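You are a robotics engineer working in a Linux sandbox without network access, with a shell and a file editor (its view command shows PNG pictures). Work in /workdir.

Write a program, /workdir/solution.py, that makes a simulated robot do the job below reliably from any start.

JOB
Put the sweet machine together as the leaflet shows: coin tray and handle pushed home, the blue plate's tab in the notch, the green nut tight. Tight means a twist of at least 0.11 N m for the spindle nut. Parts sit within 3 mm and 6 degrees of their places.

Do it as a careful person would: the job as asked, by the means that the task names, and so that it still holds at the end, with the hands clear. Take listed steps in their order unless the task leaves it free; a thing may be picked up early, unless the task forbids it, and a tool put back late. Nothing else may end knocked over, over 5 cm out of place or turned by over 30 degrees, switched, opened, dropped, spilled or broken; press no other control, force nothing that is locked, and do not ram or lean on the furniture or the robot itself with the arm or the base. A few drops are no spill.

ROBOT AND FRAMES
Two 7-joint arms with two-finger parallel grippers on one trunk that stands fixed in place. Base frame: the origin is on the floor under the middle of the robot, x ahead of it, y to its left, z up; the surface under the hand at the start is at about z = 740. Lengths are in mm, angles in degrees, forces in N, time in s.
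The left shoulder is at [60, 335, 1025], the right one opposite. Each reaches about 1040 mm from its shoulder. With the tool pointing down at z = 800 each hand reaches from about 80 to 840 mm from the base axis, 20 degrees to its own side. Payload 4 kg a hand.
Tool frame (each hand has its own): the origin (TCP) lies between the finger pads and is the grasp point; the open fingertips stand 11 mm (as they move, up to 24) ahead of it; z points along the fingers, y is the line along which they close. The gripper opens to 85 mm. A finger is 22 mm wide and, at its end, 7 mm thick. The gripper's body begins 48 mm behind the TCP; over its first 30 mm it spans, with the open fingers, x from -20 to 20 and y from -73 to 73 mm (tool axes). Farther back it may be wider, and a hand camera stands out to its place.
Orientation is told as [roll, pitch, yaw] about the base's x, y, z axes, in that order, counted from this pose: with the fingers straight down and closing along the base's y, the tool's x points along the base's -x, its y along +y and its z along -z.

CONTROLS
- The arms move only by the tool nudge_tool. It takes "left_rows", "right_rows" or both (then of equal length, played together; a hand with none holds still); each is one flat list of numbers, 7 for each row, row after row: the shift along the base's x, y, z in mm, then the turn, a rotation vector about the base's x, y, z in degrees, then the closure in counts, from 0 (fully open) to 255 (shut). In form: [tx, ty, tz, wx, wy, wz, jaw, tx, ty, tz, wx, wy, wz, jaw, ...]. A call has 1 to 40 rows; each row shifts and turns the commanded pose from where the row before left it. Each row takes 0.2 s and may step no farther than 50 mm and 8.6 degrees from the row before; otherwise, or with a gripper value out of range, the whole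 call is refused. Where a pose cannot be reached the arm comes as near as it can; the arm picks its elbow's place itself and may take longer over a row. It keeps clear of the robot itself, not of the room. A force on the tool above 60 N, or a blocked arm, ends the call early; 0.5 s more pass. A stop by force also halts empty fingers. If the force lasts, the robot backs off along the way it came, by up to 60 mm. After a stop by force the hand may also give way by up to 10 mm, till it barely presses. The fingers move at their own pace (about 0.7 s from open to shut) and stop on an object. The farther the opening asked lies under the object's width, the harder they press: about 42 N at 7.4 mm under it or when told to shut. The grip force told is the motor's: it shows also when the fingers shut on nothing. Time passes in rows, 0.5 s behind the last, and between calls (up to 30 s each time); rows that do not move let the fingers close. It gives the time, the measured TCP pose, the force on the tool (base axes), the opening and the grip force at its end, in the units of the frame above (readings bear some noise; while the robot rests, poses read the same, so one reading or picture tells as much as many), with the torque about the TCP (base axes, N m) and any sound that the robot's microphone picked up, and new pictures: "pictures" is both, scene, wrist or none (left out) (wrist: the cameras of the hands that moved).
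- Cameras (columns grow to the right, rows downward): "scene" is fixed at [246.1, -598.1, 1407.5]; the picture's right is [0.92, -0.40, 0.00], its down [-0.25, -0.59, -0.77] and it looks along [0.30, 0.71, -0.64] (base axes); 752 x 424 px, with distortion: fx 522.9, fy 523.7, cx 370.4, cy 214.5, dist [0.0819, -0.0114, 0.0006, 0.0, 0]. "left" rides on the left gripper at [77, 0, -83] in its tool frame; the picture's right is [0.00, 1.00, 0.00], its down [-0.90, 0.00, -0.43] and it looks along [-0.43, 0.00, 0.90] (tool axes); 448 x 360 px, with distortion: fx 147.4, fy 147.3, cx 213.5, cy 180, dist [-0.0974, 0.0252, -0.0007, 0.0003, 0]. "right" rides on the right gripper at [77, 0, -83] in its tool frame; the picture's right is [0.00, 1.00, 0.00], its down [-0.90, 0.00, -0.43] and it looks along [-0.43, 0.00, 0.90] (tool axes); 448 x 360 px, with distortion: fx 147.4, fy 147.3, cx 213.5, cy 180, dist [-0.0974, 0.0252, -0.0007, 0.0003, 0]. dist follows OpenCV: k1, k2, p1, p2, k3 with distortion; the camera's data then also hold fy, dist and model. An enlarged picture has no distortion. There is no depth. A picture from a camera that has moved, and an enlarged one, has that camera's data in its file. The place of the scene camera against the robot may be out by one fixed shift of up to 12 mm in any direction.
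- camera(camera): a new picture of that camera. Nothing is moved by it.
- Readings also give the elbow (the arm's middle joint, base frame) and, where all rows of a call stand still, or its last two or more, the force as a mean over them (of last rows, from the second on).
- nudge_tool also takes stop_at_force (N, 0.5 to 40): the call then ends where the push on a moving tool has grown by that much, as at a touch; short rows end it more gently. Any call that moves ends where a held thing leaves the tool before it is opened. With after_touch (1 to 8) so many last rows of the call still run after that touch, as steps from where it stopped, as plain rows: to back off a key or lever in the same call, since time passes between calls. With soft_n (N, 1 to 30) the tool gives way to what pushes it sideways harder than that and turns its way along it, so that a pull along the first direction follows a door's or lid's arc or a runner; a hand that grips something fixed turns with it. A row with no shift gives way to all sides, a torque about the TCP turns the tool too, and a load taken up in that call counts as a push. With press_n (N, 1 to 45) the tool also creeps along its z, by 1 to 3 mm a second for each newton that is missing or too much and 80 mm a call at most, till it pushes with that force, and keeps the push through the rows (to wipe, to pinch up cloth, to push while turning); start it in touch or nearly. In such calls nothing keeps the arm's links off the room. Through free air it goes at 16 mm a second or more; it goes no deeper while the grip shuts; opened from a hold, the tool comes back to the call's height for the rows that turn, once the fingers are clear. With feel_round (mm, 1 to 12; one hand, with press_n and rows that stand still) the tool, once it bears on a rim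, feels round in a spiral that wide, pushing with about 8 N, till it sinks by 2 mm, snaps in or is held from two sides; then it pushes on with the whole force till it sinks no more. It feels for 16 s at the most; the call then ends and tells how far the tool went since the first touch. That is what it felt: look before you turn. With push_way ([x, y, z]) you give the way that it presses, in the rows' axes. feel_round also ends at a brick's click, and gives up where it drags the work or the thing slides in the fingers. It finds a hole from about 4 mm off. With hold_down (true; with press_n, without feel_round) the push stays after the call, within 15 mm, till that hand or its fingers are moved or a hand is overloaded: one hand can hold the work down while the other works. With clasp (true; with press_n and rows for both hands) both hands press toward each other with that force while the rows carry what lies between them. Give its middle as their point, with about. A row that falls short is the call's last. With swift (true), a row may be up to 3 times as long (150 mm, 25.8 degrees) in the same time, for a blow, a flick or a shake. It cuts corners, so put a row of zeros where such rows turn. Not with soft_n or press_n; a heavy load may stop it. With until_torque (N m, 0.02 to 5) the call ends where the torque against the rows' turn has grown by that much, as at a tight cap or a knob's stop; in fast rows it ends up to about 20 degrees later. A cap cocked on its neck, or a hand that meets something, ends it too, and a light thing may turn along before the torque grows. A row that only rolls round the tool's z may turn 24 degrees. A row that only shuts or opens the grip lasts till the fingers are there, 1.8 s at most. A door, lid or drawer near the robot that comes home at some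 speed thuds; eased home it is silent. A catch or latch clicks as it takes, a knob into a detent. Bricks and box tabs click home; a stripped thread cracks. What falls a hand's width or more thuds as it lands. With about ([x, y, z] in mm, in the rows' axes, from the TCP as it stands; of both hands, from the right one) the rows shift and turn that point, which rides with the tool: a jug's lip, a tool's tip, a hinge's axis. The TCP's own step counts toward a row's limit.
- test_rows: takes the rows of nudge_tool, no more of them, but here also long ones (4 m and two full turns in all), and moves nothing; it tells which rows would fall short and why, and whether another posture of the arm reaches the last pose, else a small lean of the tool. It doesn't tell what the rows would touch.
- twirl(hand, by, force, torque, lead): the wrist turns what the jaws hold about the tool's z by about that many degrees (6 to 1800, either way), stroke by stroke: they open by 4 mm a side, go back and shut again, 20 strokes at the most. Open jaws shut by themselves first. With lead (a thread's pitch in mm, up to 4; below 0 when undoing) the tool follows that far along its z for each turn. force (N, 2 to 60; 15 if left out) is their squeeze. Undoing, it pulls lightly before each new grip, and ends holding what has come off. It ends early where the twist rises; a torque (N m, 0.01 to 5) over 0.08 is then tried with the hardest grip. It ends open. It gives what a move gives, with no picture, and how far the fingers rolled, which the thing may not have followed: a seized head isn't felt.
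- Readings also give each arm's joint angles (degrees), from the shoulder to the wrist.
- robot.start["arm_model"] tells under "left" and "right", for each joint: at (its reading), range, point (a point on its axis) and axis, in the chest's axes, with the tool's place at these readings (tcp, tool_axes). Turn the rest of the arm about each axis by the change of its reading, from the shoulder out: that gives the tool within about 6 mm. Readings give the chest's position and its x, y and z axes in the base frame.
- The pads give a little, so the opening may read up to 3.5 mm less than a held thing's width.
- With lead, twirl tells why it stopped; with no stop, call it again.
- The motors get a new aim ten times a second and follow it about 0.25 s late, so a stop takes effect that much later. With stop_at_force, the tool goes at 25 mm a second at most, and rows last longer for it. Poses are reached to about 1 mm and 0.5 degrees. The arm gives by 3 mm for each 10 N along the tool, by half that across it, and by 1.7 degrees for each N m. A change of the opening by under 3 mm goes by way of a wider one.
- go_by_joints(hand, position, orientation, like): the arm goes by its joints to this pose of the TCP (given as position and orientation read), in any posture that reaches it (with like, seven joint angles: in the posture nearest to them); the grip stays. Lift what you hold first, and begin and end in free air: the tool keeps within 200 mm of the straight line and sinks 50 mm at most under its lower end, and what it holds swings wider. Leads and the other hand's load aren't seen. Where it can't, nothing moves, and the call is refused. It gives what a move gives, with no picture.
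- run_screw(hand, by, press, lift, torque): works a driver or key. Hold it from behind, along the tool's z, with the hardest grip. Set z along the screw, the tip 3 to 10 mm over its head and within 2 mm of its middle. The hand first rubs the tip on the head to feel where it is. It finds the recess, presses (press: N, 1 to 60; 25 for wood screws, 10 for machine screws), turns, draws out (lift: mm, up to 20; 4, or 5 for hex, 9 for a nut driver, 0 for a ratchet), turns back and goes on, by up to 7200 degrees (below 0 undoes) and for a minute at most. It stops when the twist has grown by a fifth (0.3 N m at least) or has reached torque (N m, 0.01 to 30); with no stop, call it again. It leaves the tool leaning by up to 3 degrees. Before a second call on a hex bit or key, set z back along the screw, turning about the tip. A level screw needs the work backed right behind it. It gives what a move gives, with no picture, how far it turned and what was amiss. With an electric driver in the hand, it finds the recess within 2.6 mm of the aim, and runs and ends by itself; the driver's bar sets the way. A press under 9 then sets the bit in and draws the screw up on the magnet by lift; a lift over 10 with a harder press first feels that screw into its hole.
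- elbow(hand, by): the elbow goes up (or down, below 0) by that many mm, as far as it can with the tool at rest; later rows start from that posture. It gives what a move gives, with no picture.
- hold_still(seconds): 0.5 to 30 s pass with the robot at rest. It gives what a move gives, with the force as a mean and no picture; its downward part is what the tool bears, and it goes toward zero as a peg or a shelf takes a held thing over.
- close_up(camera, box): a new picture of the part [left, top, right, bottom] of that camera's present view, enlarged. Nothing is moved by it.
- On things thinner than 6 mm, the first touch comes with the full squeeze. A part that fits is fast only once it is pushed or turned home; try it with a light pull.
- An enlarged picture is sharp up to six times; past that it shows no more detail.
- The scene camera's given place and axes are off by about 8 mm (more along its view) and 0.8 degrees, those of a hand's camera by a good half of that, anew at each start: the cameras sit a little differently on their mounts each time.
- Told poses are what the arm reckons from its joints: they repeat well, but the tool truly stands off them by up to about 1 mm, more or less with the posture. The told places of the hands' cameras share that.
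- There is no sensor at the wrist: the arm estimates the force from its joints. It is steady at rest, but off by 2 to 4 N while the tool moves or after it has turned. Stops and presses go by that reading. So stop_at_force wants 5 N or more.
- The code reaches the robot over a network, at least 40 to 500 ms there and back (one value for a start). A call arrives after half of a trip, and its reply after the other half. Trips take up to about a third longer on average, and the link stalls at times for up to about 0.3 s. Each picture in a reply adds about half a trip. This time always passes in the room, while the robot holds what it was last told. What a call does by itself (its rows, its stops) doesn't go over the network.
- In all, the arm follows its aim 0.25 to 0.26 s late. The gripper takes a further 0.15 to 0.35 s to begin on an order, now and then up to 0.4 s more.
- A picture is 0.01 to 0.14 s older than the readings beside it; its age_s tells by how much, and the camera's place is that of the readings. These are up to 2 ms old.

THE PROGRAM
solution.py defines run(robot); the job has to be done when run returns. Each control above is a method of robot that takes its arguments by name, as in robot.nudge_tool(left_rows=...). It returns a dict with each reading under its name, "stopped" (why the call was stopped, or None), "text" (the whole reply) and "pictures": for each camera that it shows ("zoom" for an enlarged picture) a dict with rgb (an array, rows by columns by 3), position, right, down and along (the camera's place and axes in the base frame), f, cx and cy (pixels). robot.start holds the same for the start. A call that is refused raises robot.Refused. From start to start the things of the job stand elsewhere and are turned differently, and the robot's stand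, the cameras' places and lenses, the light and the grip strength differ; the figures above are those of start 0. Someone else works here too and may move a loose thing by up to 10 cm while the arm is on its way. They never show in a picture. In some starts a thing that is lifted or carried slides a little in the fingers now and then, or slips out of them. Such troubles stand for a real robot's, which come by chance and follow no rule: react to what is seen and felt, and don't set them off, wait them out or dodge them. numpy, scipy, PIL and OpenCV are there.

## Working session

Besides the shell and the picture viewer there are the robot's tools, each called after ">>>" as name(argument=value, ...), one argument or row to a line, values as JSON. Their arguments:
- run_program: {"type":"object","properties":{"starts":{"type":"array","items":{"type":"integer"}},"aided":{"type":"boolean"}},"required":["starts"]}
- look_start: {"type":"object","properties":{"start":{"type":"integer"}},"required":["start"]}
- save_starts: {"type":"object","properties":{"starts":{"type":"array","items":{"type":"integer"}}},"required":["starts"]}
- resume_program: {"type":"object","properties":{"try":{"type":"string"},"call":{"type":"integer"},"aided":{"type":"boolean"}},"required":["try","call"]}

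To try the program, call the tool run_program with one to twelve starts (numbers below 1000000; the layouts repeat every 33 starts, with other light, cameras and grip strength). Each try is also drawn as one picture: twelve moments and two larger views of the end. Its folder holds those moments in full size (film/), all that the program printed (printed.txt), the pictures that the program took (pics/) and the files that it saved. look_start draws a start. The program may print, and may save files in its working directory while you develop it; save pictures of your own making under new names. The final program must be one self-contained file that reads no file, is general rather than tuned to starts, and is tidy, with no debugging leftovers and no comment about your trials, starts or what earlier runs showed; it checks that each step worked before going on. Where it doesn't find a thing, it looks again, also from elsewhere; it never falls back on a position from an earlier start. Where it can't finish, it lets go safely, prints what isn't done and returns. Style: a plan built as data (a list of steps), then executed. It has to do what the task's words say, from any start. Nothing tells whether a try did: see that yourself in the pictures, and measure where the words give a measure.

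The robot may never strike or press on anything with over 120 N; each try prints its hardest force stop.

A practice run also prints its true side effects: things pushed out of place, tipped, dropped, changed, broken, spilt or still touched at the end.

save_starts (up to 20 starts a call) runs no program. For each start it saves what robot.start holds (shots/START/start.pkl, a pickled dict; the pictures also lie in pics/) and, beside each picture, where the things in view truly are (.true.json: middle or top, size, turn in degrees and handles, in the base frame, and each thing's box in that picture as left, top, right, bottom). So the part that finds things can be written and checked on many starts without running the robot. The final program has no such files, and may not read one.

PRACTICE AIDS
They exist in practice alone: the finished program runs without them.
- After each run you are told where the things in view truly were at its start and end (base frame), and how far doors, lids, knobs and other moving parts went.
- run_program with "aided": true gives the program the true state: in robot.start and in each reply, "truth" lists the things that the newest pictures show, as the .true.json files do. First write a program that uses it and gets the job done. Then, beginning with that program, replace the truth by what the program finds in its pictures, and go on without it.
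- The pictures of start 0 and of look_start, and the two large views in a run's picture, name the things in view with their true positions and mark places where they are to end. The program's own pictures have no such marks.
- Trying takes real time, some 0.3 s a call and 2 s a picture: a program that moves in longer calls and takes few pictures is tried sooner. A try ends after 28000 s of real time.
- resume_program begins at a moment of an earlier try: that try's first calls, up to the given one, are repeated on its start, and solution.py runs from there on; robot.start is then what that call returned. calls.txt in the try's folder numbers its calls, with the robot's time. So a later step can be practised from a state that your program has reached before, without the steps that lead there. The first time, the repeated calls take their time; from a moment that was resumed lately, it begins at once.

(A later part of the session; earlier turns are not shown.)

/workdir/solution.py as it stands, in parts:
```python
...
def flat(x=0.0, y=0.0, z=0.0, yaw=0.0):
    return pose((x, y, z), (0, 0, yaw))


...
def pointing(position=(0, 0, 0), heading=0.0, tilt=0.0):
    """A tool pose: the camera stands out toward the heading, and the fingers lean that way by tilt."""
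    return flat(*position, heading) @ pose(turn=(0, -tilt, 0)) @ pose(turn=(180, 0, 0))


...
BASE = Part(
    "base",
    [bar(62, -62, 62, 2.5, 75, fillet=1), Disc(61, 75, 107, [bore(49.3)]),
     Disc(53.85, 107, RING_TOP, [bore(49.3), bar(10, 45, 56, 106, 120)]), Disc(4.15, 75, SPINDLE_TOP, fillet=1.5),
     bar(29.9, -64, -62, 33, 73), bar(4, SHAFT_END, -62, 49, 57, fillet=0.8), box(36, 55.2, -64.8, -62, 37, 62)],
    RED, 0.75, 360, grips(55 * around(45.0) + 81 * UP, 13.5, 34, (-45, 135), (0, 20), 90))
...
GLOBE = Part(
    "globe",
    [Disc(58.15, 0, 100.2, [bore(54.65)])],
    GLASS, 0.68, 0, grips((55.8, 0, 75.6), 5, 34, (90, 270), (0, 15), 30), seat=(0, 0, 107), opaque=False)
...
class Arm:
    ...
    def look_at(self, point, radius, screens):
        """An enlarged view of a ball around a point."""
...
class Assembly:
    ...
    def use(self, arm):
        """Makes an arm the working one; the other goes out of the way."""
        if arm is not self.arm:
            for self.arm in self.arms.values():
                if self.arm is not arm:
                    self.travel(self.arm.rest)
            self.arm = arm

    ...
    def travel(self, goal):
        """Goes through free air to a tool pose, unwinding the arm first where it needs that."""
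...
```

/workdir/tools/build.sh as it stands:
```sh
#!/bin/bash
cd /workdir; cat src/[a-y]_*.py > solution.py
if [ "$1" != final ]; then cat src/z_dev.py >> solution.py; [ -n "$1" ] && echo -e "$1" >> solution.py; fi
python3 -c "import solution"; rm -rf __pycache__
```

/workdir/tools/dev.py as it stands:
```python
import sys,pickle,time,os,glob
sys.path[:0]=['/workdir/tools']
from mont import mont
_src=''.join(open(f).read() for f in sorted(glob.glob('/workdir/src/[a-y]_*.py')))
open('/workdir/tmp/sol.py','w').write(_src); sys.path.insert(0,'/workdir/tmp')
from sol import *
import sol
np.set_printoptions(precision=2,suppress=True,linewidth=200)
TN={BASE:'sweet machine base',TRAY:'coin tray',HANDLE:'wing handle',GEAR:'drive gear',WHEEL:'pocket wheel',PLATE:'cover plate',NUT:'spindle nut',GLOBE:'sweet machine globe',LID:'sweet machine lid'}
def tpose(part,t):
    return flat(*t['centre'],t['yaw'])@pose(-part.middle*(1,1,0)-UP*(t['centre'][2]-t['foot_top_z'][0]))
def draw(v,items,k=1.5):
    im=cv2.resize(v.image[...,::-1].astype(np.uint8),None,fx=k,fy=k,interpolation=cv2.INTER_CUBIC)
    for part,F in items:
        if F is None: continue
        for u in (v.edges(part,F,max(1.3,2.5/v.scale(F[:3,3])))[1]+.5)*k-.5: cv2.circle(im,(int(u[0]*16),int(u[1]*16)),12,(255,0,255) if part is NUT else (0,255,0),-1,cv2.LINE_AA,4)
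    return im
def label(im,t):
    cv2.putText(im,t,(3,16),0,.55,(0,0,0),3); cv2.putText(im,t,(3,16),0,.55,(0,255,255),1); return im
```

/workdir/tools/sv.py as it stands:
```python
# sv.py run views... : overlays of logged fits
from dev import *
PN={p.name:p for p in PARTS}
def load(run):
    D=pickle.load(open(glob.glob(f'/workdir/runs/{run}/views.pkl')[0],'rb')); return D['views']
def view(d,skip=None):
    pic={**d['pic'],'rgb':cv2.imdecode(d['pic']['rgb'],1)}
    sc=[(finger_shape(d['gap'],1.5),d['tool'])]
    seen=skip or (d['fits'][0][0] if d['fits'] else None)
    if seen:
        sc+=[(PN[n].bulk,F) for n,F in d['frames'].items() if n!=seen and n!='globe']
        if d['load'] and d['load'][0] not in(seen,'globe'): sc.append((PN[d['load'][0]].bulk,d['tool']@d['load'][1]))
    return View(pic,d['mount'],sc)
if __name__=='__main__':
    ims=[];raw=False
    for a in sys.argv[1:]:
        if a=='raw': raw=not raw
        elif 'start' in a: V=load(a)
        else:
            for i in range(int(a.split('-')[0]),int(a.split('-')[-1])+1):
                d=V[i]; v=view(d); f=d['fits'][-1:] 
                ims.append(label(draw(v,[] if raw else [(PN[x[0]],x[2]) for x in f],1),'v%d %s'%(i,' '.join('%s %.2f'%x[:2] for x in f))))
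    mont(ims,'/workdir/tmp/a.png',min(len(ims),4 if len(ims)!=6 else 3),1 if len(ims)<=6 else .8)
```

>>> run_program(
  starts=[0,7,10,14],
  aided=true,
)

```text
start 0: the program ran to its end; ended at 682 s after 415 calls; force stops 0; side effects: sweets globe was dropped, not set down; sweets wheel was dropped, not set down; sweets lid was dropped, not set down; picture: runs/033_start0/film.png
truly, at the start (base frame, mm): sweet machine base middle [608.0, -18.0, 813.0], turned -98.0 degrees; coin tray middle [410.0, -74.0, 753.0], turned -112.0 degrees; wing handle middle [452.0, 34.0, 748.0], turned -26.0 degrees; drive gear middle [385.0, 124.0, 749.0], turned -126.0 degrees; pocket wheel middle [512.0, 133.0, 751.0], turned -75.0 degrees; cover plate middle [510.0, -204.0, 747.0], turned -109.0 degrees; sweet machine globe middle [656.0, 162.0, 790.0], turned -91.0 degrees; sweet machine lid middle [636.0, -172.0, 761.0], turned -178.0 degrees; spindle nut middle [427.0, -208.0, 748.0], turned -76.0 degrees; square post middle [540.0, 280.0, 841.0], turned -90.0 degrees; square post middle [620.0, 280.0, 841.0], turned -90.0 degrees; brass thumb nut middle [435.0, 250.0, 748.0], turned 90.0 degrees; brass thumb nut middle [400.0, 310.0, 748.0], turned 90.0 degrees; post block middle [580.0, 280.0, 754.0], turned -90.0 degrees; small soy sauce bottle middle [585.0, -360.0, 801.0], turned 3.0 degrees; peg hook middle [467.0, 451.0, 769.0], turned -90.0 degrees
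truly, at the end (base frame, mm): sweet machine base middle [608.0, -18.0, 813.0], turned -98.0 degrees; coin tray middle [412.0, -44.0, 753.0], turned -110.0 degrees; wing handle middle [491.0, -1.0, 748.0], turned -31.0 degrees; drive gear middle [400.0, 94.0, 749.0], turned -104.0 degrees; pocket wheel middle [496.0, 127.0, 751.0], turned -75.0 degrees; cover plate middle [456.0, -198.0, 758.0], turned -90.0 degrees; sweet machine globe middle [724.0, 258.0, 798.0], turned -36.0 degrees; sweet machine lid middle [639.0, -168.0, 761.0], turned -179.0 degrees; spindle nut middle [445.0, -225.0, 748.0], turned -170.0 degrees; small cooking oil bottle middle [585.0, -435.0, 801.0], turned -16.0 degrees; bottle cap middle [482.0, -500.0, 749.0], turned 90.0 degrees; bottle cap middle [494.0, -440.0, 749.0], turned 90.0 degrees; square post middle [540.0, 280.0, 841.0], turned -90.0 degrees; bottle cap middle [494.0, -560.0, 749.0], turned 90.0 degrees; small soy sauce bottle middle [585.0, -360.0, 801.0], turned 3.0 degrees; bottle cap middle [482.0, -380.0, 749.0], turned 90.0 degrees
wing handle h31:t0,d1,z0 h54:t0,d23,z0 h76:t0,d24,z0 h90:t0,d7,z0
spindle nut h59:t180,d33,z0
drive gear h59:t0,d0,z0 h102:t0,d8,z0 h144:t0,d25,z0 h170:t0,d2,z0
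coin tray h19:t0,d1,z0 h33:t0,d27,z0 h47:t0,d19,z0 h56:t0,d15,z0
cover plate h59:t0,d21,z0 h102:t0,d12,z0 h144:t17,d21,z-6
pocket wheel h59:t0,d1,z0 h102:t0,d6,z0 h144:t0,d15,z0 h170:t0,d8,z0
lid h77:t0,d2,z0 h132:t0,d5,z0 h187:t0,d12,z0 h220:t0,d15,z0
globe h62:t0,d7,z0 h108:t5,d73,z0 h153:t90,d196,z-21
t 682.3 real 369 views 13

start 7: the program ran to its end; ended at 753 s after 437 calls; force stops 0; side effects: sweets wheel was dropped, not set down; sweets globe was dropped, not set down; sweets lid was dropped, not set down; picture: runs/033_start7/film.png
truly, at the start (base frame, mm): sweet machine base middle [675.0, -70.0, 813.0], turned -90.0 degrees; coin tray middle [460.0, -16.0, 753.0], turned -171.0 degrees; wing handle middle [572.0, -177.0, 748.0], turned -87.0 degrees; drive gear middle [407.0, 112.0, 749.0], turned -3.0 degrees; pocket wheel middle [520.0, 109.0, 751.0], turned -95.0 degrees; cover plate middle [554.0, -274.0, 747.0], turned 75.0 degrees; sweet machine globe middle [700.0, 101.0, 790.0], turned 27.0 degrees; sweet machine lid middle [693.0, -247.0, 761.0], turned -92.0 degrees; spindle nut middle [503.0, -142.0, 748.0], turned -74.0 degrees; square post middle [590.0, 230.0, 841.0], turned -90.0 degrees; small soy sauce bottle middle [635.0, -410.0, 801.0], turned 3.0 degrees; bottle cap middle [532.0, -430.0, 749.0], turned 90.0 degrees; brass thumb nut middle [485.0, 200.0, 748.0], turned 90.0 degrees; square post middle [670.0, 230.0, 841.0], turned -90.0 degrees; brass thumb nut middle [450.0, 260.0, 748.0], turned 90.0 degrees; small fish sauce bottle middle [710.0, -410.0, 801.0], turned 10.0 degrees
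truly, at the end (base frame, mm): sweet machine base middle [675.0, -70.0, 813.0], turned -90.0 degrees; coin tray middle [399.0, -23.0, 753.0], turned -153.0 degrees; wing handle middle [489.0, -179.0, 748.0], turned -109.0 degrees; drive gear middle [394.0, 127.0, 749.0], turned 2.0 degrees; pocket wheel middle [523.0, 134.0, 751.0], turned -90.0 degrees; cover plate middle [666.0, -359.0, 745.0], turned -99.0 degrees; sweet machine globe middle [488.0, -4.0, 799.0], turned 128.0 degrees; sweet machine lid middle [696.0, -214.0, 761.0], turned -89.0 degrees; spindle nut middle [558.0, -117.0, 748.0], turned -67.0 degrees; square post middle [590.0, 230.0, 841.0], turned -90.0 degrees; bottle cap middle [544.0, -490.0, 749.0], turned 90.0 degrees; bottle cap middle [532.0, -550.0, 749.0], turned 90.0 degrees; bottle cap middle [532.0, -430.0, 749.0], turned 90.0 degrees; small cooking oil bottle middle [635.0, -485.0, 801.0], turned -16.0 degrees; small soy sauce bottle middle [635.0, -410.0, 801.0], turned 3.0 degrees; bottle cap middle [544.0, -610.0, 749.0], turned 90.0 degrees
wing handle h31:t0,d5,z0 h54:t0,d30,z0 h76:t0,d21,z0 h90:t180,d87,z0
spindle nut h59:t180,d68,z0
drive gear h59:t0,d0,z0 h102:t0,d13,z0 h144:t0,d23,z0 h170:t0,d9,z0
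coin tray h19:t0,d1,z0 h33:t0,d16,z0 h47:t0,d18,z0 h56:t0,d11,z0
cover plate h59:t0,d19,z0 h102:t0,d4,z0 h144:t0,d15,z0 h170:t164,d110,z-11
pocket wheel h59:t0,d0,z0 h102:t0,d7,z0 h144:t0,d11,z0 h170:t0,d6,z0
lid h77:t0,d1,z0 h132:t0,d32,z0 h187:t0,d4,z0 h220:t0,d10,z0
globe h62:t0,d51,z0 h108:t0,d7,z0 h153:t90,d180,z-7
t 752.7 real 403 views 14

start 10: the program ran to its end; ended at 662 s after 380 calls; force stops 0; side effects: sweets lid was dropped, not set down; sweets wheel was dropped, not set down; picture: runs/033_start10/film.png
truly, at the start (base frame, mm): sweet machine base middle [666.0, 38.0, 813.0], turned -92.0 degrees; coin tray middle [424.0, -175.0, 753.0], turned -104.0 degrees; wing handle middle [536.0, 10.0, 748.0], turned -107.0 degrees; drive gear middle [494.0, 85.0, 749.0], turned 76.0 degrees; pocket wheel middle [509.0, 219.0, 751.0], turned 2.0 degrees; cover plate middle [573.0, -104.0, 747.0], turned 18.0 degrees; sweet machine globe middle [710.0, 196.0, 790.0], turned -75.0 degrees; sweet machine lid middle [727.0, -129.0, 761.0], turned -86.0 degrees; spindle nut middle [467.0, -32.0, 748.0], turned -27.0 degrees; square post middle [590.0, 330.0, 841.0], turned -90.0 degrees; brass thumb nut middle [485.0, 300.0, 748.0], turned 90.0 degrees; brass thumb nut middle [450.0, 360.0, 748.0], turned 90.0 degrees; square post middle [670.0, 330.0, 841.0], turned -90.0 degrees; peg hook middle [517.0, 501.0, 769.0], turned -90.0 degrees; post block middle [630.0, 330.0, 754.0], turned -90.0 degrees; small soy sauce bottle middle [635.0, -310.0, 801.0], turned 3.0 degrees
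truly, at the end (base frame, mm): sweet machine base middle [666.0, 38.0, 813.0], turned -92.0 degrees; coin tray middle [434.0, 330.0, 13.0], turned -157.0 degrees; wing handle middle [559.0, 5.0, 748.0], turned -111.0 degrees; drive gear middle [523.0, 132.0, 749.0], turned 42.0 degrees; pocket wheel middle [489.0, 223.0, 751.0], turned 2.0 degrees; cover plate middle [585.0, -261.0, 747.0], turned -4.0 degrees; sweet machine globe middle [737.0, 243.0, 799.0], turned -5.0 degrees; sweet machine lid middle [688.0, -132.0, 761.0], turned -90.0 degrees; spindle nut middle [408.0, 48.0, 754.0], turned 131.0 degrees; bottle cap middle [532.0, -450.0, 749.0], turned 90.0 degrees; bottle cap middle [544.0, -510.0, 749.0], turned 90.0 degrees; bottle cap middle [544.0, -390.0, 749.0], turned 90.0 degrees; small cooking oil bottle middle [635.0, -385.0, 801.0], turned -16.0 degrees; square post middle [590.0, 330.0, 841.0], turned -90.0 degrees; bottle cap middle [532.0, -330.0, 749.0], turned 90.0 degrees; bottle caddy middle [660.0, -580.0, 775.0], turned -90.0 degrees
wing handle h31:t0,d16,z0 h54:t0,d23,z0 h76:t0,d21,z0 h90:t0,d10,z0
spindle nut h59:t0,d0,z0 h102:t90,d99,z-6
drive gear the drive gear is not firm in 
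coin tray h19:t0,d1,z0 h33:t0,d20,z0 h47:t0,d23,z0 h56:t0,d493,z-740
cover plate h59:t0,d22,z0 h102:t0,d28,z0 h144:t0,d88,z0 h170:t0,d20,z0
pocket wheel h59:t0,d0,z0 h102:t0,d6,z0 h144:t0,d15,z0 h170:t0,d3,z0
lid h77:t0,d2,z0 h132:t0,d8,z0 h187:t0,d15,z0 h220:t0,d16,z0
globe h62:t0,d80,z0 h108:t90,d128,z-23
t 662.1 real 351 views 14

start 14: the program ran to its end; ended at 747 s after 438 calls; force stops 0; side effects: sweets gear on the floor; sweets cover on the floor; sweets wheel was dropped, not set down; sweets lid was dropped, not set down; sweets globe was dropped, not set down; picture: runs/033_start14/film.png
truly, at the start (base frame, mm): sweet machine base middle [691.0, 79.0, 813.0], turned -75.0 degrees; coin tray middle [438.0, 15.0, 753.0], turned -88.0 degrees; wing handle middle [553.0, 112.0, 748.0], turned -148.0 degrees; drive gear middle [375.0, 190.0, 749.0], turned 158.0 degrees; pocket wheel middle [503.0, 255.0, 751.0], turned 16.0 degrees; cover plate middle [533.0, -97.0, 747.0], turned -111.0 degrees; sweet machine globe middle [651.0, 245.0, 790.0], turned -104.0 degrees; sweet machine lid middle [695.0, -84.0, 761.0], turned -98.0 degrees; spindle nut middle [424.0, -70.0, 748.0], turned -173.0 degrees; square post middle [590.0, 380.0, 841.0], turned -90.0 degrees; square post middle [670.0, 380.0, 841.0], turned -90.0 degrees; brass thumb nut middle [450.0, 410.0, 748.0], turned 90.0 degrees; brass thumb nut middle [485.0, 350.0, 748.0], turned 90.0 degrees; peg hook middle [517.0, 551.0, 769.0], turned -90.0 degrees; post block middle [630.0, 380.0, 754.0], turned -90.0 degrees; peg hook middle [517.0, 617.0, 769.0], turned -90.0 degrees
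truly, at the end (base frame, mm): sweet machine base middle [691.0, 79.0, 813.0], turned -75.0 degrees; coin tray middle [426.0, 54.0, 753.0], turned -87.0 degrees; wing handle middle [520.0, 126.0, 754.0], turned -138.0 degrees; drive gear middle [121.0, 1240.0, 9.0], turned 17.0 degrees; pocket wheel middle [473.0, 223.0, 751.0], turned 17.0 degrees; cover plate middle [239.0, -223.0, 7.0], turned -104.0 degrees; sweet machine globe middle [645.0, 286.0, 798.0], turned 22.0 degrees; sweet machine lid middle [698.0, -54.0, 761.0], turned -96.0 degrees; spindle nut middle [393.0, -110.0, 748.0], turned -107.0 degrees; bottle cap middle [544.0, -460.0, 749.0], turned 90.0 degrees; bottle cap middle [532.0, -400.0, 749.0], turned 90.0 degrees; bottle cap middle [544.0, -340.0, 749.0], turned 90.0 degrees; bottle caddy middle [660.0, -530.0, 775.0], turned -90.0 degrees; small cooking oil bottle middle [635.0, -335.0, 801.0], turned -16.0 degrees; square post middle [590.0, 380.0, 841.0], turned -90.0 degrees; bottle cap middle [532.0, -280.0, 749.0], turned 90.0 degrees
wing handle h31:t0,d13,z0 h54:t90,d49,z0
spindle nut h59:t0,d0,z0 h102:t0,d14,z0 h144:t0,d7,z0 h170:t90,d26,z-6
drive gear h59:t0,d0,z0 h102:t0,d14,z0 h144:t180,d1093,z-740
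coin tray h19:t0,d3,z0 h33:t0,d28,z0 h47:t0,d3,z0 h56:t0,d13,z0
cover plate h59:t0,d24,z0 h102:t0,d31,z0 h144:t0,d69,z0 h170:t0,d250,z-740
pocket wheel h59:t0,d1,z0 h102:t0,d9,z0 h144:t0,d25,z0 h170:t0,d21,z0
lid h77:t0,d1,z0 h132:t0,d13,z0 h187:t0,d9,z0 h220:t0,d11,z0
globe h62:t0,d20,z0 h108:t0,d17,z0 h153:t0,d35,z0 h180:t90,d89,z-25
t 746.6 real 399 views 16
```

```bash
cd /workdir/tools && python3 sv.py raw 033_start0 11-12 033_start7 12-13 033_start10 12-13 033_start14 14-15; for s in 0 7 10 14; do tail -1 ../runs/033_start$s/calls.txt; done
```

```text
415 682.4 s close_up
437 752.9 s close_up
380 662.3 s close_up
438 746.7 s close_up
```

View /workdir/tmp/a.png

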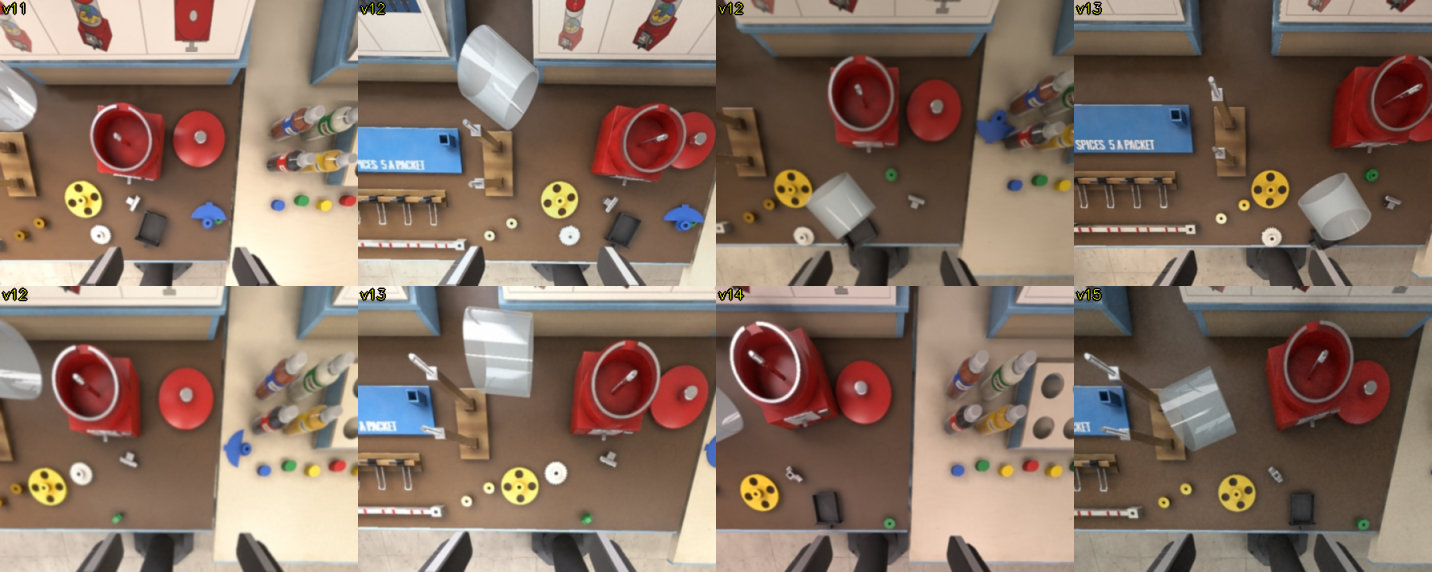

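```bash
cd /workdir && cat > tmp/res.py <<'EOF'

_run0 = run
def run(robot):
    class R:
        Refused=robot.Refused
        start={**robot.start,'pictures':{**robot.camera(camera='left')['pictures'],**robot.camera(camera='right')['pictures']}}
        def __getattr__(s,n): return getattr(robot,n)
    _run0(R())
EOF
cat > tmp/x.py <<'EOF'

def _run(robot):
    job=Assembly(robot); job.layout.strange_depth[:]=0
    job.frames[BASE]=flat(684,-70,740,-90); job.frames[GLOBE]=flat(488,-4,760)
    job.use(job.arms['right']); p=np.array([558,-117,748.])
    for h,t in ((30,0),(30,35),(60,55)):
        job.travel(pointing(p,h,t)@flat(x=-25,z=-70)); job.arm.look_at(p,30,())
EOF
tools/build.sh; cat tmp/x.py tmp/res.py >> solution.py
```

```text
(no output)
```

>>> resume_program(
  try="033_start7",
  call=437,
  aided=true,
)

```text
start 7: the program ran to its end; ended at 767 s after 13 calls; force stops 0; side effects: sweets wheel was dropped, not set down; sweets lid was dropped, not set down; sweets globe was dropped, not set down; picture: runs/034_start7/film.png
truly, at the start (base frame, mm): sweet machine base middle [675.0, -70.0, 813.0], turned -90.0 degrees; coin tray middle [460.0, -16.0, 753.0], turned -171.0 degrees; wing handle middle [572.0, -177.0, 748.0], turned -87.0 degrees; drive gear middle [407.0, 112.0, 749.0], turned -3.0 degrees; pocket wheel middle [520.0, 109.0, 751.0], turned -95.0 degrees; cover plate middle [554.0, -274.0, 747.0], turned 75.0 degrees; sweet machine globe middle [700.0, 101.0, 790.0], turned 27.0 degrees; sweet machine lid middle [693.0, -247.0, 761.0], turned -92.0 degrees; spindle nut middle [503.0, -142.0, 748.0], turned -74.0 degrees; square post middle [590.0, 230.0, 841.0], turned -90.0 degrees; small soy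 sauce bottle middle [635.0, -410.0, 801.0], turned 3.0 degrees; bottle cap middle [532.0, -430.0, 749.0], turned 90.0 degrees; brass thumb nut middle [485.0, 200.0, 748.0], turned 90.0 degrees; square post middle [670.0, 230.0, 841.0], turned -90.0 degrees; brass thumb nut middle [450.0, 260.0, 748.0], turned 90.0 degrees; small fish sauce bottle middle [710.0, -410.0, 801.0], turned 10.0 degrees
truly, at the end (base frame, mm): sweet machine base middle [675.0, -70.0, 813.0], turned -90.0 degrees; coin tray middle [399.0, -23.0, 753.0], turned -153.0 degrees; wing handle middle [489.0, -179.0, 748.0], turned -109.0 degrees; drive gear middle [394.0, 127.0, 749.0], turned 2.0 degrees; pocket wheel middle [523.0, 134.0, 751.0], turned -90.0 degrees; cover plate middle [666.0, -359.0, 745.0], turned -99.0 degrees; sweet machine globe middle [488.0, -4.0, 799.0], turned 128.0 degrees; sweet machine lid middle [696.0, -214.0, 761.0], turned -89.0 degrees; spindle nut middle [558.0, -117.0, 748.0], turned -67.0 degrees; bottle cap middle [532.0, -430.0, 749.0], turned 90.0 degrees; peg hook middle [517.0, 467.0, 769.0], turned -90.0 degrees; peg hook middle [517.0, 533.0, 769.0], turned -90.0 degrees; small soy sauce bottle middle [635.0, -410.0, 801.0], turned 3.0 degrees; hook bar middle [422.0, 500.0, 753.0], turned -90.0 degrees; peg hook middle [517.0, 401.0, 769.0], turned -90.0 degrees; hook rest middle [545.0, 500.0, 754.0], turned -90.0 degrees
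t 766.7 real 388 views 3
```

```bash
cd /workdir/tools && python3 sv.py raw 034_start7 0-2 032_start2 $(grep -E "FIT.* spindle nut" ../runs/032_start2/trace.txt | sed -E 's/.*FIT v([0-9]+).*/\1/' | uniq | sed -n 3p)
```

```text
(no output)
```

View /workdir/tmp/a.png

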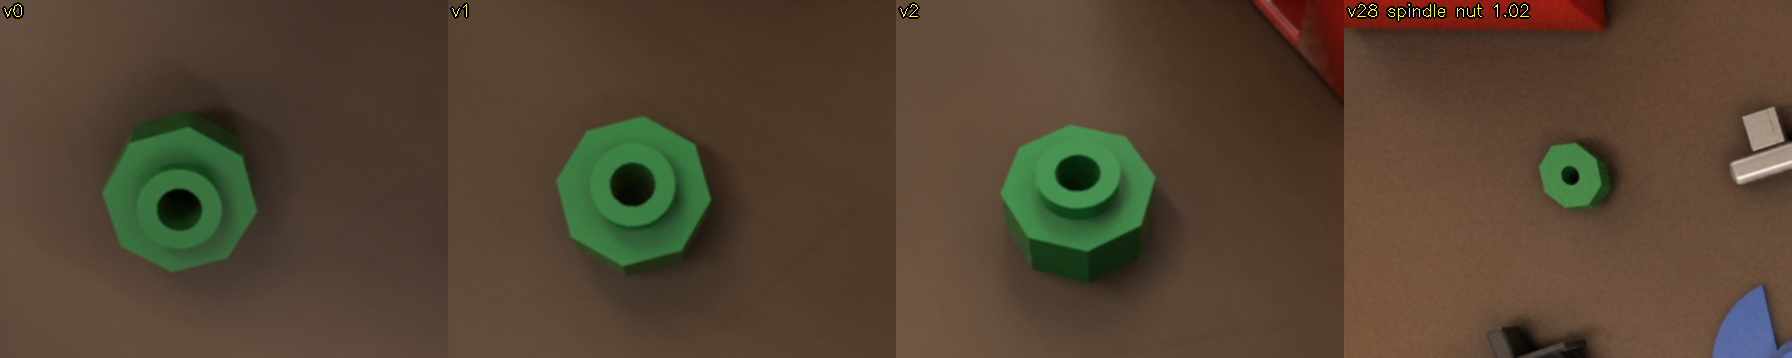

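```bash
cd /workdir && wc -l src/*.py && cat tools/build.sh && ls runs | tail -8 && cat src/a_geom.py src/b_parts.py
```

```text
  237 src/a_geom.py
  123 src/b_parts.py
  260 src/c_vision.py
  153 src/d_arm.py
  176 src/e_plan.py
  559 src/f_task.py
   81 src/z_dev.py
 1589 total
#!/bin/bash
cd /workdir; cat src/[a-y]_*.py > solution.py
if [ "$1" != final ]; then cat src/z_dev.py >> solution.py; [ -n "$1" ] && echo -e "$1" >> solution.py; fi
python3 -c "import solution"; rm -rf __pycache__
032_start2
032_start3
032_start4
033_start0
033_start10
033_start14
033_start7
034_start7
"""Assembles the sweet machine in the order of its leaflet.

The parts are found by fitting their shapes to the edges in the hand cameras' pictures.
Grasps are chosen by checking reach and clearance. PLAN, at the end, lists the steps.
Lengths are in mm, angles in degrees, forces in N; poses are 4 x 4 matrices.
"""
from collections import namedtuple
from contextlib import suppress
from functools import lru_cache
from itertools import count, pairwise, product

import cv2
import numpy as np
from scipy.spatial.transform import Rotation

# ---------------------------------------------------------------- poses

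UP = np.array([0.0, 0.0, 1.0])


def pose(position=(0, 0, 0), turn=(0, 0, 0)):
    """The pose with this position and this rotation vector."""
    result = np.eye(4)
    result[:3, :3] = cv2.Rodrigues(np.radians(np.asarray(turn, float)))[0]
    result[:3, 3] = position
    return result


def flat(x=0.0, y=0.0, z=0.0, yaw=0.0):
    return pose((x, y, z), (0, 0, yaw))


def inverse(frame):
    return np.linalg.inv(frame)


def carry(frame, points):
    """Points given in a frame, expressed in that frame's parent."""
    return np.asarray(points, float) @ frame[:3, :3].T + frame[:3, 3]


def turn_of(frame):
    return Rotation.from_matrix(frame[:3, :3]).as_rotvec(degrees=True)


def yaw_of(frame):
    return np.degrees(np.arctan2(frame[1, 0], frame[0, 0]))


def lean_of(frame):
    return np.degrees(np.arccos(np.clip(frame[2, 2], -1, 1)))


def wrap(angle, period=360.0):
    return (angle + period / 2) % period - period / 2


def length(vectors):
    return np.linalg.norm(vectors, axis=-1)


def unit(vectors):
    return vectors / np.maximum(length(vectors), 1e-9)[..., None]


def around(angles):
    """Level unit vectors at these bearings."""
    angles = np.radians(angles)
    return np.stack([np.cos(angles), np.sin(angles), np.zeros_like(angles)], -1)


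def spaced(start, end, pitch):
    """The middles of equal pieces, at most pitch long, between two points."""
    pieces = int(np.ceil(length(end - start) / pitch))
    return start + np.outer((np.arange(pieces) + 0.5) / pieces, end - start)


def joined(rows):
    return [np.concatenate(column) for column in zip(*rows)]


def ramp(values, low, high):
    return np.clip((values - low) / (high - low), 0, 1)


# ---------------------------------------------------------------- shapes

class Prism:
    """An upright convex body between two heights, less its holes; its edges may be rounded."""

    def __init__(self, low, high, holes, fillet):
        self.low, self.high, self.holes, self.fillet = low, high, holes, fillet

    def distance(self, points):
        """How far points lie outside (below zero: inside)."""
        level = np.abs(points[..., 2:] - (self.low + self.high) / 2) - (self.high - self.low) / 2
        faces = np.concatenate([self.side_distances(points), level], -1) + self.fillet
        result = faces.max(-1)
        if self.fillet:
            result = np.minimum(result, 0) + length(np.maximum(faces, 0)) - self.fillet
        for hole in self.holes:
            result = np.maximum(result, -hole.distance(points))
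        return result

    def span(self, points, rays, inset=0.0):
        """Where rays enter and leave the body, its holes aside."""
        enter, leave = self.side_span(points, rays, inset)
        rise = np.where(np.abs(rays[:, 2]) < 1e-9, 1e-9, rays[:, 2])
        ends = (np.array([[self.low + inset], [self.high - inset]]) - points[:, 2]) / rise
        return np.maximum(np.maximum(enter, ends.min(0)), 0), np.minimum(leave, ends.max(0))

    def hides(self, points, rays):
        enter, leave = self.span(points, rays, 0.35 * self.fillet)
        hidden = enter < leave
        for hole in self.holes:
            first, last = hole.span(points, rays)
            hidden &= ~((first <= enter + 1e-6) & (last >= leave - 1e-6))
        return hidden

    def edges(self, eye, pitch):
        """Points on all edges, the edges' directions and the directions between their faces."""
        points, along, outward = self.outline(eye, pitch, self.low, self.high)
        if self.fillet:
            points = points - self.fillet * outward
            across = unit(np.cross(along, eye - points))
            outward = across * np.sign(np.sum(across * outward, 1))[:, None]
            points = points + self.fillet * outward
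        return joined([(points, along, outward)] + [
            hole.outline(eye, pitch, max(hole.low, self.low), min(hole.high, self.high)) for hole in self.holes])


class Disc(Prism):
    def __init__(self, radius, low, high, holes=(), fillet=0.0, centre=(0, 0)):
        super().__init__(low, high, holes, fillet)
        self.radius, self.centre = radius, np.array([centre[0], centre[1], 0.0])

    def side_distances(self, points):
        return np.hypot(points[..., :1] - self.centre[0], points[..., 1:2] - self.centre[1]) - self.radius

    def side_span(self, points, rays, inset):
        offset, way = (points - self.centre)[:, :2], rays[:, :2]
        square = np.sum(way * way, 1) + 1e-12
        middle = -np.sum(offset * way, 1) / square
        half = np.sqrt(np.maximum(middle ** 2 - (np.sum(offset ** 2, 1) - (self.radius - inset) ** 2) / square, 0))
        return middle - half, middle + half

    def outline(self, eye, pitch, low, high):
        radial = around(np.linspace(0, 360, int(6.3 * self.radius / pitch) + 4, endpoint=False))
        found = [(self.centre + self.radius * radial + height * UP, np.cross(UP, radial), radial + side * UP)
                 for height, side in ((low, -1), (high, 1))]
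        x, y = (eye - self.centre)[:2]
        if np.hypot(x, y) > self.radius:
            graze = np.arccos(self.radius / np.hypot(x, y)) * np.array([-1, 1])
            for normal in around(np.degrees(np.arctan2(y, x) + graze)):
                foot = self.centre + self.radius * normal
                found.append(np.broadcast_arrays(spaced(foot + low * UP, foot + high * UP, pitch), UP, normal))
        return joined(found)


class Block(Prism):
    def __init__(self, corners, low, high, holes=(), fillet=0.0):
        super().__init__(low, high, holes, fillet)
        self.corners = np.array([(corner[0], corner[1], 0.0) for corner in corners])
        self.sides = unit(np.roll(self.corners, -1, 0) - self.corners)
        self.normals = np.cross(self.sides, UP)
        self.offsets = np.sum(self.normals * self.corners, 1)

    def side_distances(self, points):
        return points @ self.normals.T - self.offsets

    def side_span(self, points, rays, inset):
        rate = rays @ self.normals.T
        rate[np.abs(rate) < 1e-9] = 1e-9
        meet = (self.offsets - inset - points @ self.normals.T) / rate
        return np.where(rate < 0, meet, -np.inf).max(1), np.where(rate > 0, meet, np.inf).min(1)

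    def outline(self, eye, pitch, low, high):
        found = []
        for i, (corner, along, normal) in enumerate(zip(self.corners, self.sides, self.normals)):
            points = spaced(corner, self.corners[(i + 1) % len(self.corners)], pitch)
            found += [(points + low * UP, along, normal - UP), (points + high * UP, along, normal + UP)]
            if normal @ self.normals[i - 1] < 0.9:
                found.append((spaced(corner + low * UP, corner + high * UP, pitch), UP, normal + self.normals[i - 1]))
        counts = [len(points) for points, _, _ in found]
        points, along, outward = zip(*found)
        return np.concatenate(points), np.repeat(along, counts, 0), np.repeat(outward, counts, 0)


def box(x0, x1, y0, y1, low, high, holes=(), fillet=0.0):
    return Block([(x0, y0), (x1, y0), (x1, y1), (x0, y1)], low, high, holes, fillet)


def bar(half_width, y0, y1, low, high, holes=(), fillet=0.0):
    return box(-half_width, half_width, y0, y1, low, high, holes, fillet)


def bore(radius, centre=(0, 0)):
    return Disc(radius, -1, 200, centre=centre)


def distance_to(solids, points):
    return np.min([solid.distance(points) for solid in solids], 0)


def hidden_by(solids, points, eye):
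    rays = unit(eye - points)
    return np.any([solid.hides(points, rays) for solid in solids], 0)


def visible_edges(solids, eye, pitch, opaque=True):
    """Points on the outward edges of a shape that an eye sees, and the edges' directions."""
    points, along, outward = joined(solid.edges(eye, pitch) for solid in solids)
    outward = 0.2 * unit(outward)
    quarters = np.array([outward, -outward, np.cross(along, outward), np.cross(outward, along)])
    inside = distance_to(solids, points + quarters) < 0
    outside = points - np.sum(quarters * inside[..., None], 0)
    keep = (inside.sum(0) == 1) & (length(np.cross(unit(eye - points), along)) > 0.25)
    if opaque:
        keep[keep] = ~hidden_by(solids, outside[keep], eye)
    return points[keep], along[keep]


def skin(solids, pitch):
    """Points spread over the sides and faces of a shape."""
    found = []
    for solid in solids:
        rim, _, outward = solid.outline(np.zeros(3), pitch, 0, 1)
        rim = rim[outward[:, 2] < 0]
        if isinstance(solid, Block):
            rim = np.vstack([rim, solid.corners])
        levels = int(np.ceil((solid.high - solid.low) / pitch / 1.5)) + 1
        found += [rim + height * UP for height in np.linspace(solid.low, solid.high, levels)]
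        if not solid.holes:
            found += [(rim[::3] + rim.mean(0)) / 2 + height * UP for height in (solid.low, solid.high)]
    return np.concatenate(found)


# ---------------------------------------------------------------- the hand and the parts

TABLE = 740.0


def fingertip(gap):
    """How far the fingertips stand ahead of the TCP at this opening."""
    return np.sqrt(57.15 ** 2 - (gap / 2 - 5.7) ** 2) - 32.7


def finger_shape(gap, margin=0.0):
    tip = fingertip(gap) + margin
    links = ((11, 6.5, -37.5, 0), (7, 12, -44, -7), (14, 33, -56, -44))
    return [bar(half + margin, *sorted(side * (gap / 2 + np.array([-margin, thick + margin]))), tip + back, tip + front)
            for side in (-1, 1) for half, thick, back, front in links]


@lru_cache(maxsize=None)
def hand_skin(gap):
    """Points on the hand, its camera and its wrist, in the tool frame."""
    knuckle = 62 + gap * 11 / 85
    return skin(finger_shape(gap) + [
        bar(18, -knuckle, knuckle, -100, -56), bar(20, -42, 42, -56, -48), box(-57, -30, -18, 18, -124, -82),
        box(30, 100, -18, 18, -116, -82), box(0, 80, -46, 46, -172, -140), Disc(46, -260, -100)], 16)


def pointing(position=(0, 0, 0), heading=0.0, tilt=0.0):
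    """A tool pose: the camera stands out toward the heading, and the fingers lean that way by tilt."""
    return flat(*position, heading) @ pose(turn=(0, -tilt, 0)) @ pose(turn=(180, 0, 0))


Grip = namedtuple("Grip", "tool pivot width opening cost")


def grips(tip, width, opening, headings, tilts, period=360):
    """Tool poses in a part's frame with the fingertips at tip; the first tilt is liked best."""
    return [Grip(flat(yaw=spin) @ pointing(tip + 0.12 * abs(tilt) * UP, heading, tilt) @ flat(z=-fingertip(width)),
                 flat(yaw=spin) @ flat(*tip, heading), width, opening, abs(tilt - tilts[0]) / 20)
            for spin, heading, tilt in product(range(0, 360, period), headings, tilts)]


class Part:
    """A shape standing on z = 0, its colour, how it is held and where it sits in the base's frame.

    Clarity is the share of its edges that a picture shows as a rule.
    The shape repeats every period degrees about z; with a period of 0 it is round.
    """

    def __init__(self, name, shape, colour, clarity, period, holds, seat=(0, 0, 0), bulk=None, opaque=True):
        self.name, self.shape, self.colour, self.clarity, self.period = name, shape, colour, clarity, period
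        self.grips, self.seat, self.bulk, self.opaque = holds, pose(seat), bulk or shape, opaque
        self.skin = skin(self.bulk, 10)
        self.middle = (self.skin.min(0) + self.skin.max(0)) / 2
        self.radius = length((self.skin - self.middle)[:, :2]).max()
        self.size = length(self.skin - self.middle).max()


# Ranges of log(green), log(red / green) and log(blue / green), each counted from the table's.
RED = ((-1.2, 0.2), (0.4, 1.6), (-0.1, 0.4))
YELLOW = ((0.35, 1.3), (-0.4, 0.15), (-1.3, -0.2))
BLUE = ((-0.4, 0.7), (-1.0, -0.35), (0.5, 1.1))
GREEN = ((-0.3, 0.9), (-1.2, -0.5), (-0.5, -0.05))
WHITE = ((0.55, 1.6), (-0.38, -0.09), (0.06, 0.32))
CHROME = ((0.3, 1.6), (-0.38, -0.07), (0.06, 0.32))
GLASS = ((0.1, 1.3), (-0.35, -0.09), (0.08, 0.3))
BLACK = ((-1.2, 0.1), (-0.35, -0.1), (0.11, 0.32))
BARE = ((-0.7, 0.45), (-0.08, 0.12), (-0.1, 0.08))

TEETH = [Block(carry(flat(yaw=spin), [(24, -3.06, 0), (28.1, -0.96, 0), (28.1, 0.96, 0), (24, 3.06, 0)]), 0, 8)
         for spin in range(0, 360, 15)]
POCKETS = [bore(10.8, centre) for centre in 31 * around(np.arange(0.0, 360, 90))]
SPINDLE_TOP, RING_TOP, SHAFT_END = 145.0, 119.0, -80.0

BASE = Part(
    "base",
    [bar(62, -62, 62, 2.5, 75, fillet=1), Disc(61, 75, 107, [bore(49.3)]),
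     Disc(53.85, 107, RING_TOP, [bore(49.3), bar(10, 45, 56, 106, 120)]), Disc(4.15, 75, SPINDLE_TOP, fillet=1.5),
     bar(29.9, -64, -62, 33, 73), bar(4, SHAFT_END, -62, 49, 57, fillet=0.8), box(36, 55.2, -64.8, -62, 37, 62)],
    RED, 0.75, 360, grips(55 * around(45.0) + 81 * UP, 13.5, 34, (-45, 135), (0, 20), 90))
TRAY = Part(
    "coin tray",
    [bar(29.2, -29.8, 49.6, 1.1, 21, [bar(26.9, -27.5, 47.3, 3, 30)], 1.2),
     bar(33.9, -33.3, -30.4, 0, 26, fillet=0.8), bar(4.85, -50, -33.3, 1, 20, fillet=1.5)],
    BLACK, 0.62, 360,
    grips((0, -43.3, 4), 10, 32, (90,), (38,)) + grips((0, -48.5, 3), 10, 32, (90, 270), (0,))
    + grips((0, 8, 6), 58, 78, (90, 270), (0,)),
    seat=(0, -31.6, 5.3))
HANDLE = Part(
    "wing handle",
    [bar(22, -14.15, -1.45, 0.25, 15.7, fillet=4.3), bar(7.92, -1.5, 14, 0.15, 15.85)],
    CHROME, 0.55, 360,
    grips((0, -4.7, 1.9), 44, 62, (90,), (18, 30)) + grips((0, -7, 2.5), 44, 62, (90, 270), (0, 20, -20))
    + grips((0, 0, 2.5), 28, 44, (0, 180), (0, 20, -20)),
    seat=(0, -79, 45))
GEAR = Part(
    "drive gear",
    [Disc(25.6, 0, 8, [bore(5.05)]), Disc(11, 8, 18, [bore(5.05)])] + TEETH,
    WHITE, 0.58, 15, grips((0, 0, 9.2), 22, 40, (0,), (0, 15), 30),
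    seat=(0, 0, 75), bulk=[Disc(27, 0, 8), Disc(11, 8, 18, [bore(5)])])
WHEEL = Part(
    "pocket wheel",
    [Disc(47, 0, 10, [bore(5.03)] + POCKETS), Disc(12, 10, 22, [bore(5.03)])],
    YELLOW, 0.85, 90, grips((0, 0, 11.3), 24, 42, (0,), (0, 20), 30), seat=(0, 0, 93))
PLATE = Part(
    "cover plate",
    [Block(47 * around(np.linspace(12.66, 167.34, 21)), 0, 3), bar(7.75, 40, 53, 0, 3),
     Disc(16, 0, 3, [bore(5)]), Disc(11, 3, 15, [bore(5)])],
    BLUE, 0.85, 360, grips((0, 0, 4.2), 22, 40, (0,), (0, 20), 30), seat=(0, 0, 115))
NUT = Part(
    "spindle nut",
    [Block(15 * around(np.arange(0.0, 360, 45)), 3.6, 16, [bore(4.3)])],
    GREEN, 0.78, 45, grips((0, 0, 3.1), 28, 44, (22.5,), (0, 20), 45), seat=(0, 0, 130))
GLOBE = Part(
    "globe",
    [Disc(58.15, 0, 100.2, [bore(54.65)])],
    GLASS, 0.68, 0, grips((55.8, 0, 75.6), 5, 34, (90, 270), (0, 15), 30), seat=(0, 0, 107), opaque=False)
LID = Part(
    "lid",
    [Disc(60.85, 7.8, 13.65, fillet=1.5), Disc(12.6, 28, 43.1, fillet=2.4), Disc(53, 0, 7.8)],
    RED, 0.88, 0, grips((0, 0, 26), 26, 46, (0,), (0, 20), 30), seat=(0, 0, 199.3))
PARTS = (BASE, LID, GLOBE, WHEEL, PLATE, GEAR, TRAY, NUT, HANDLE)
```

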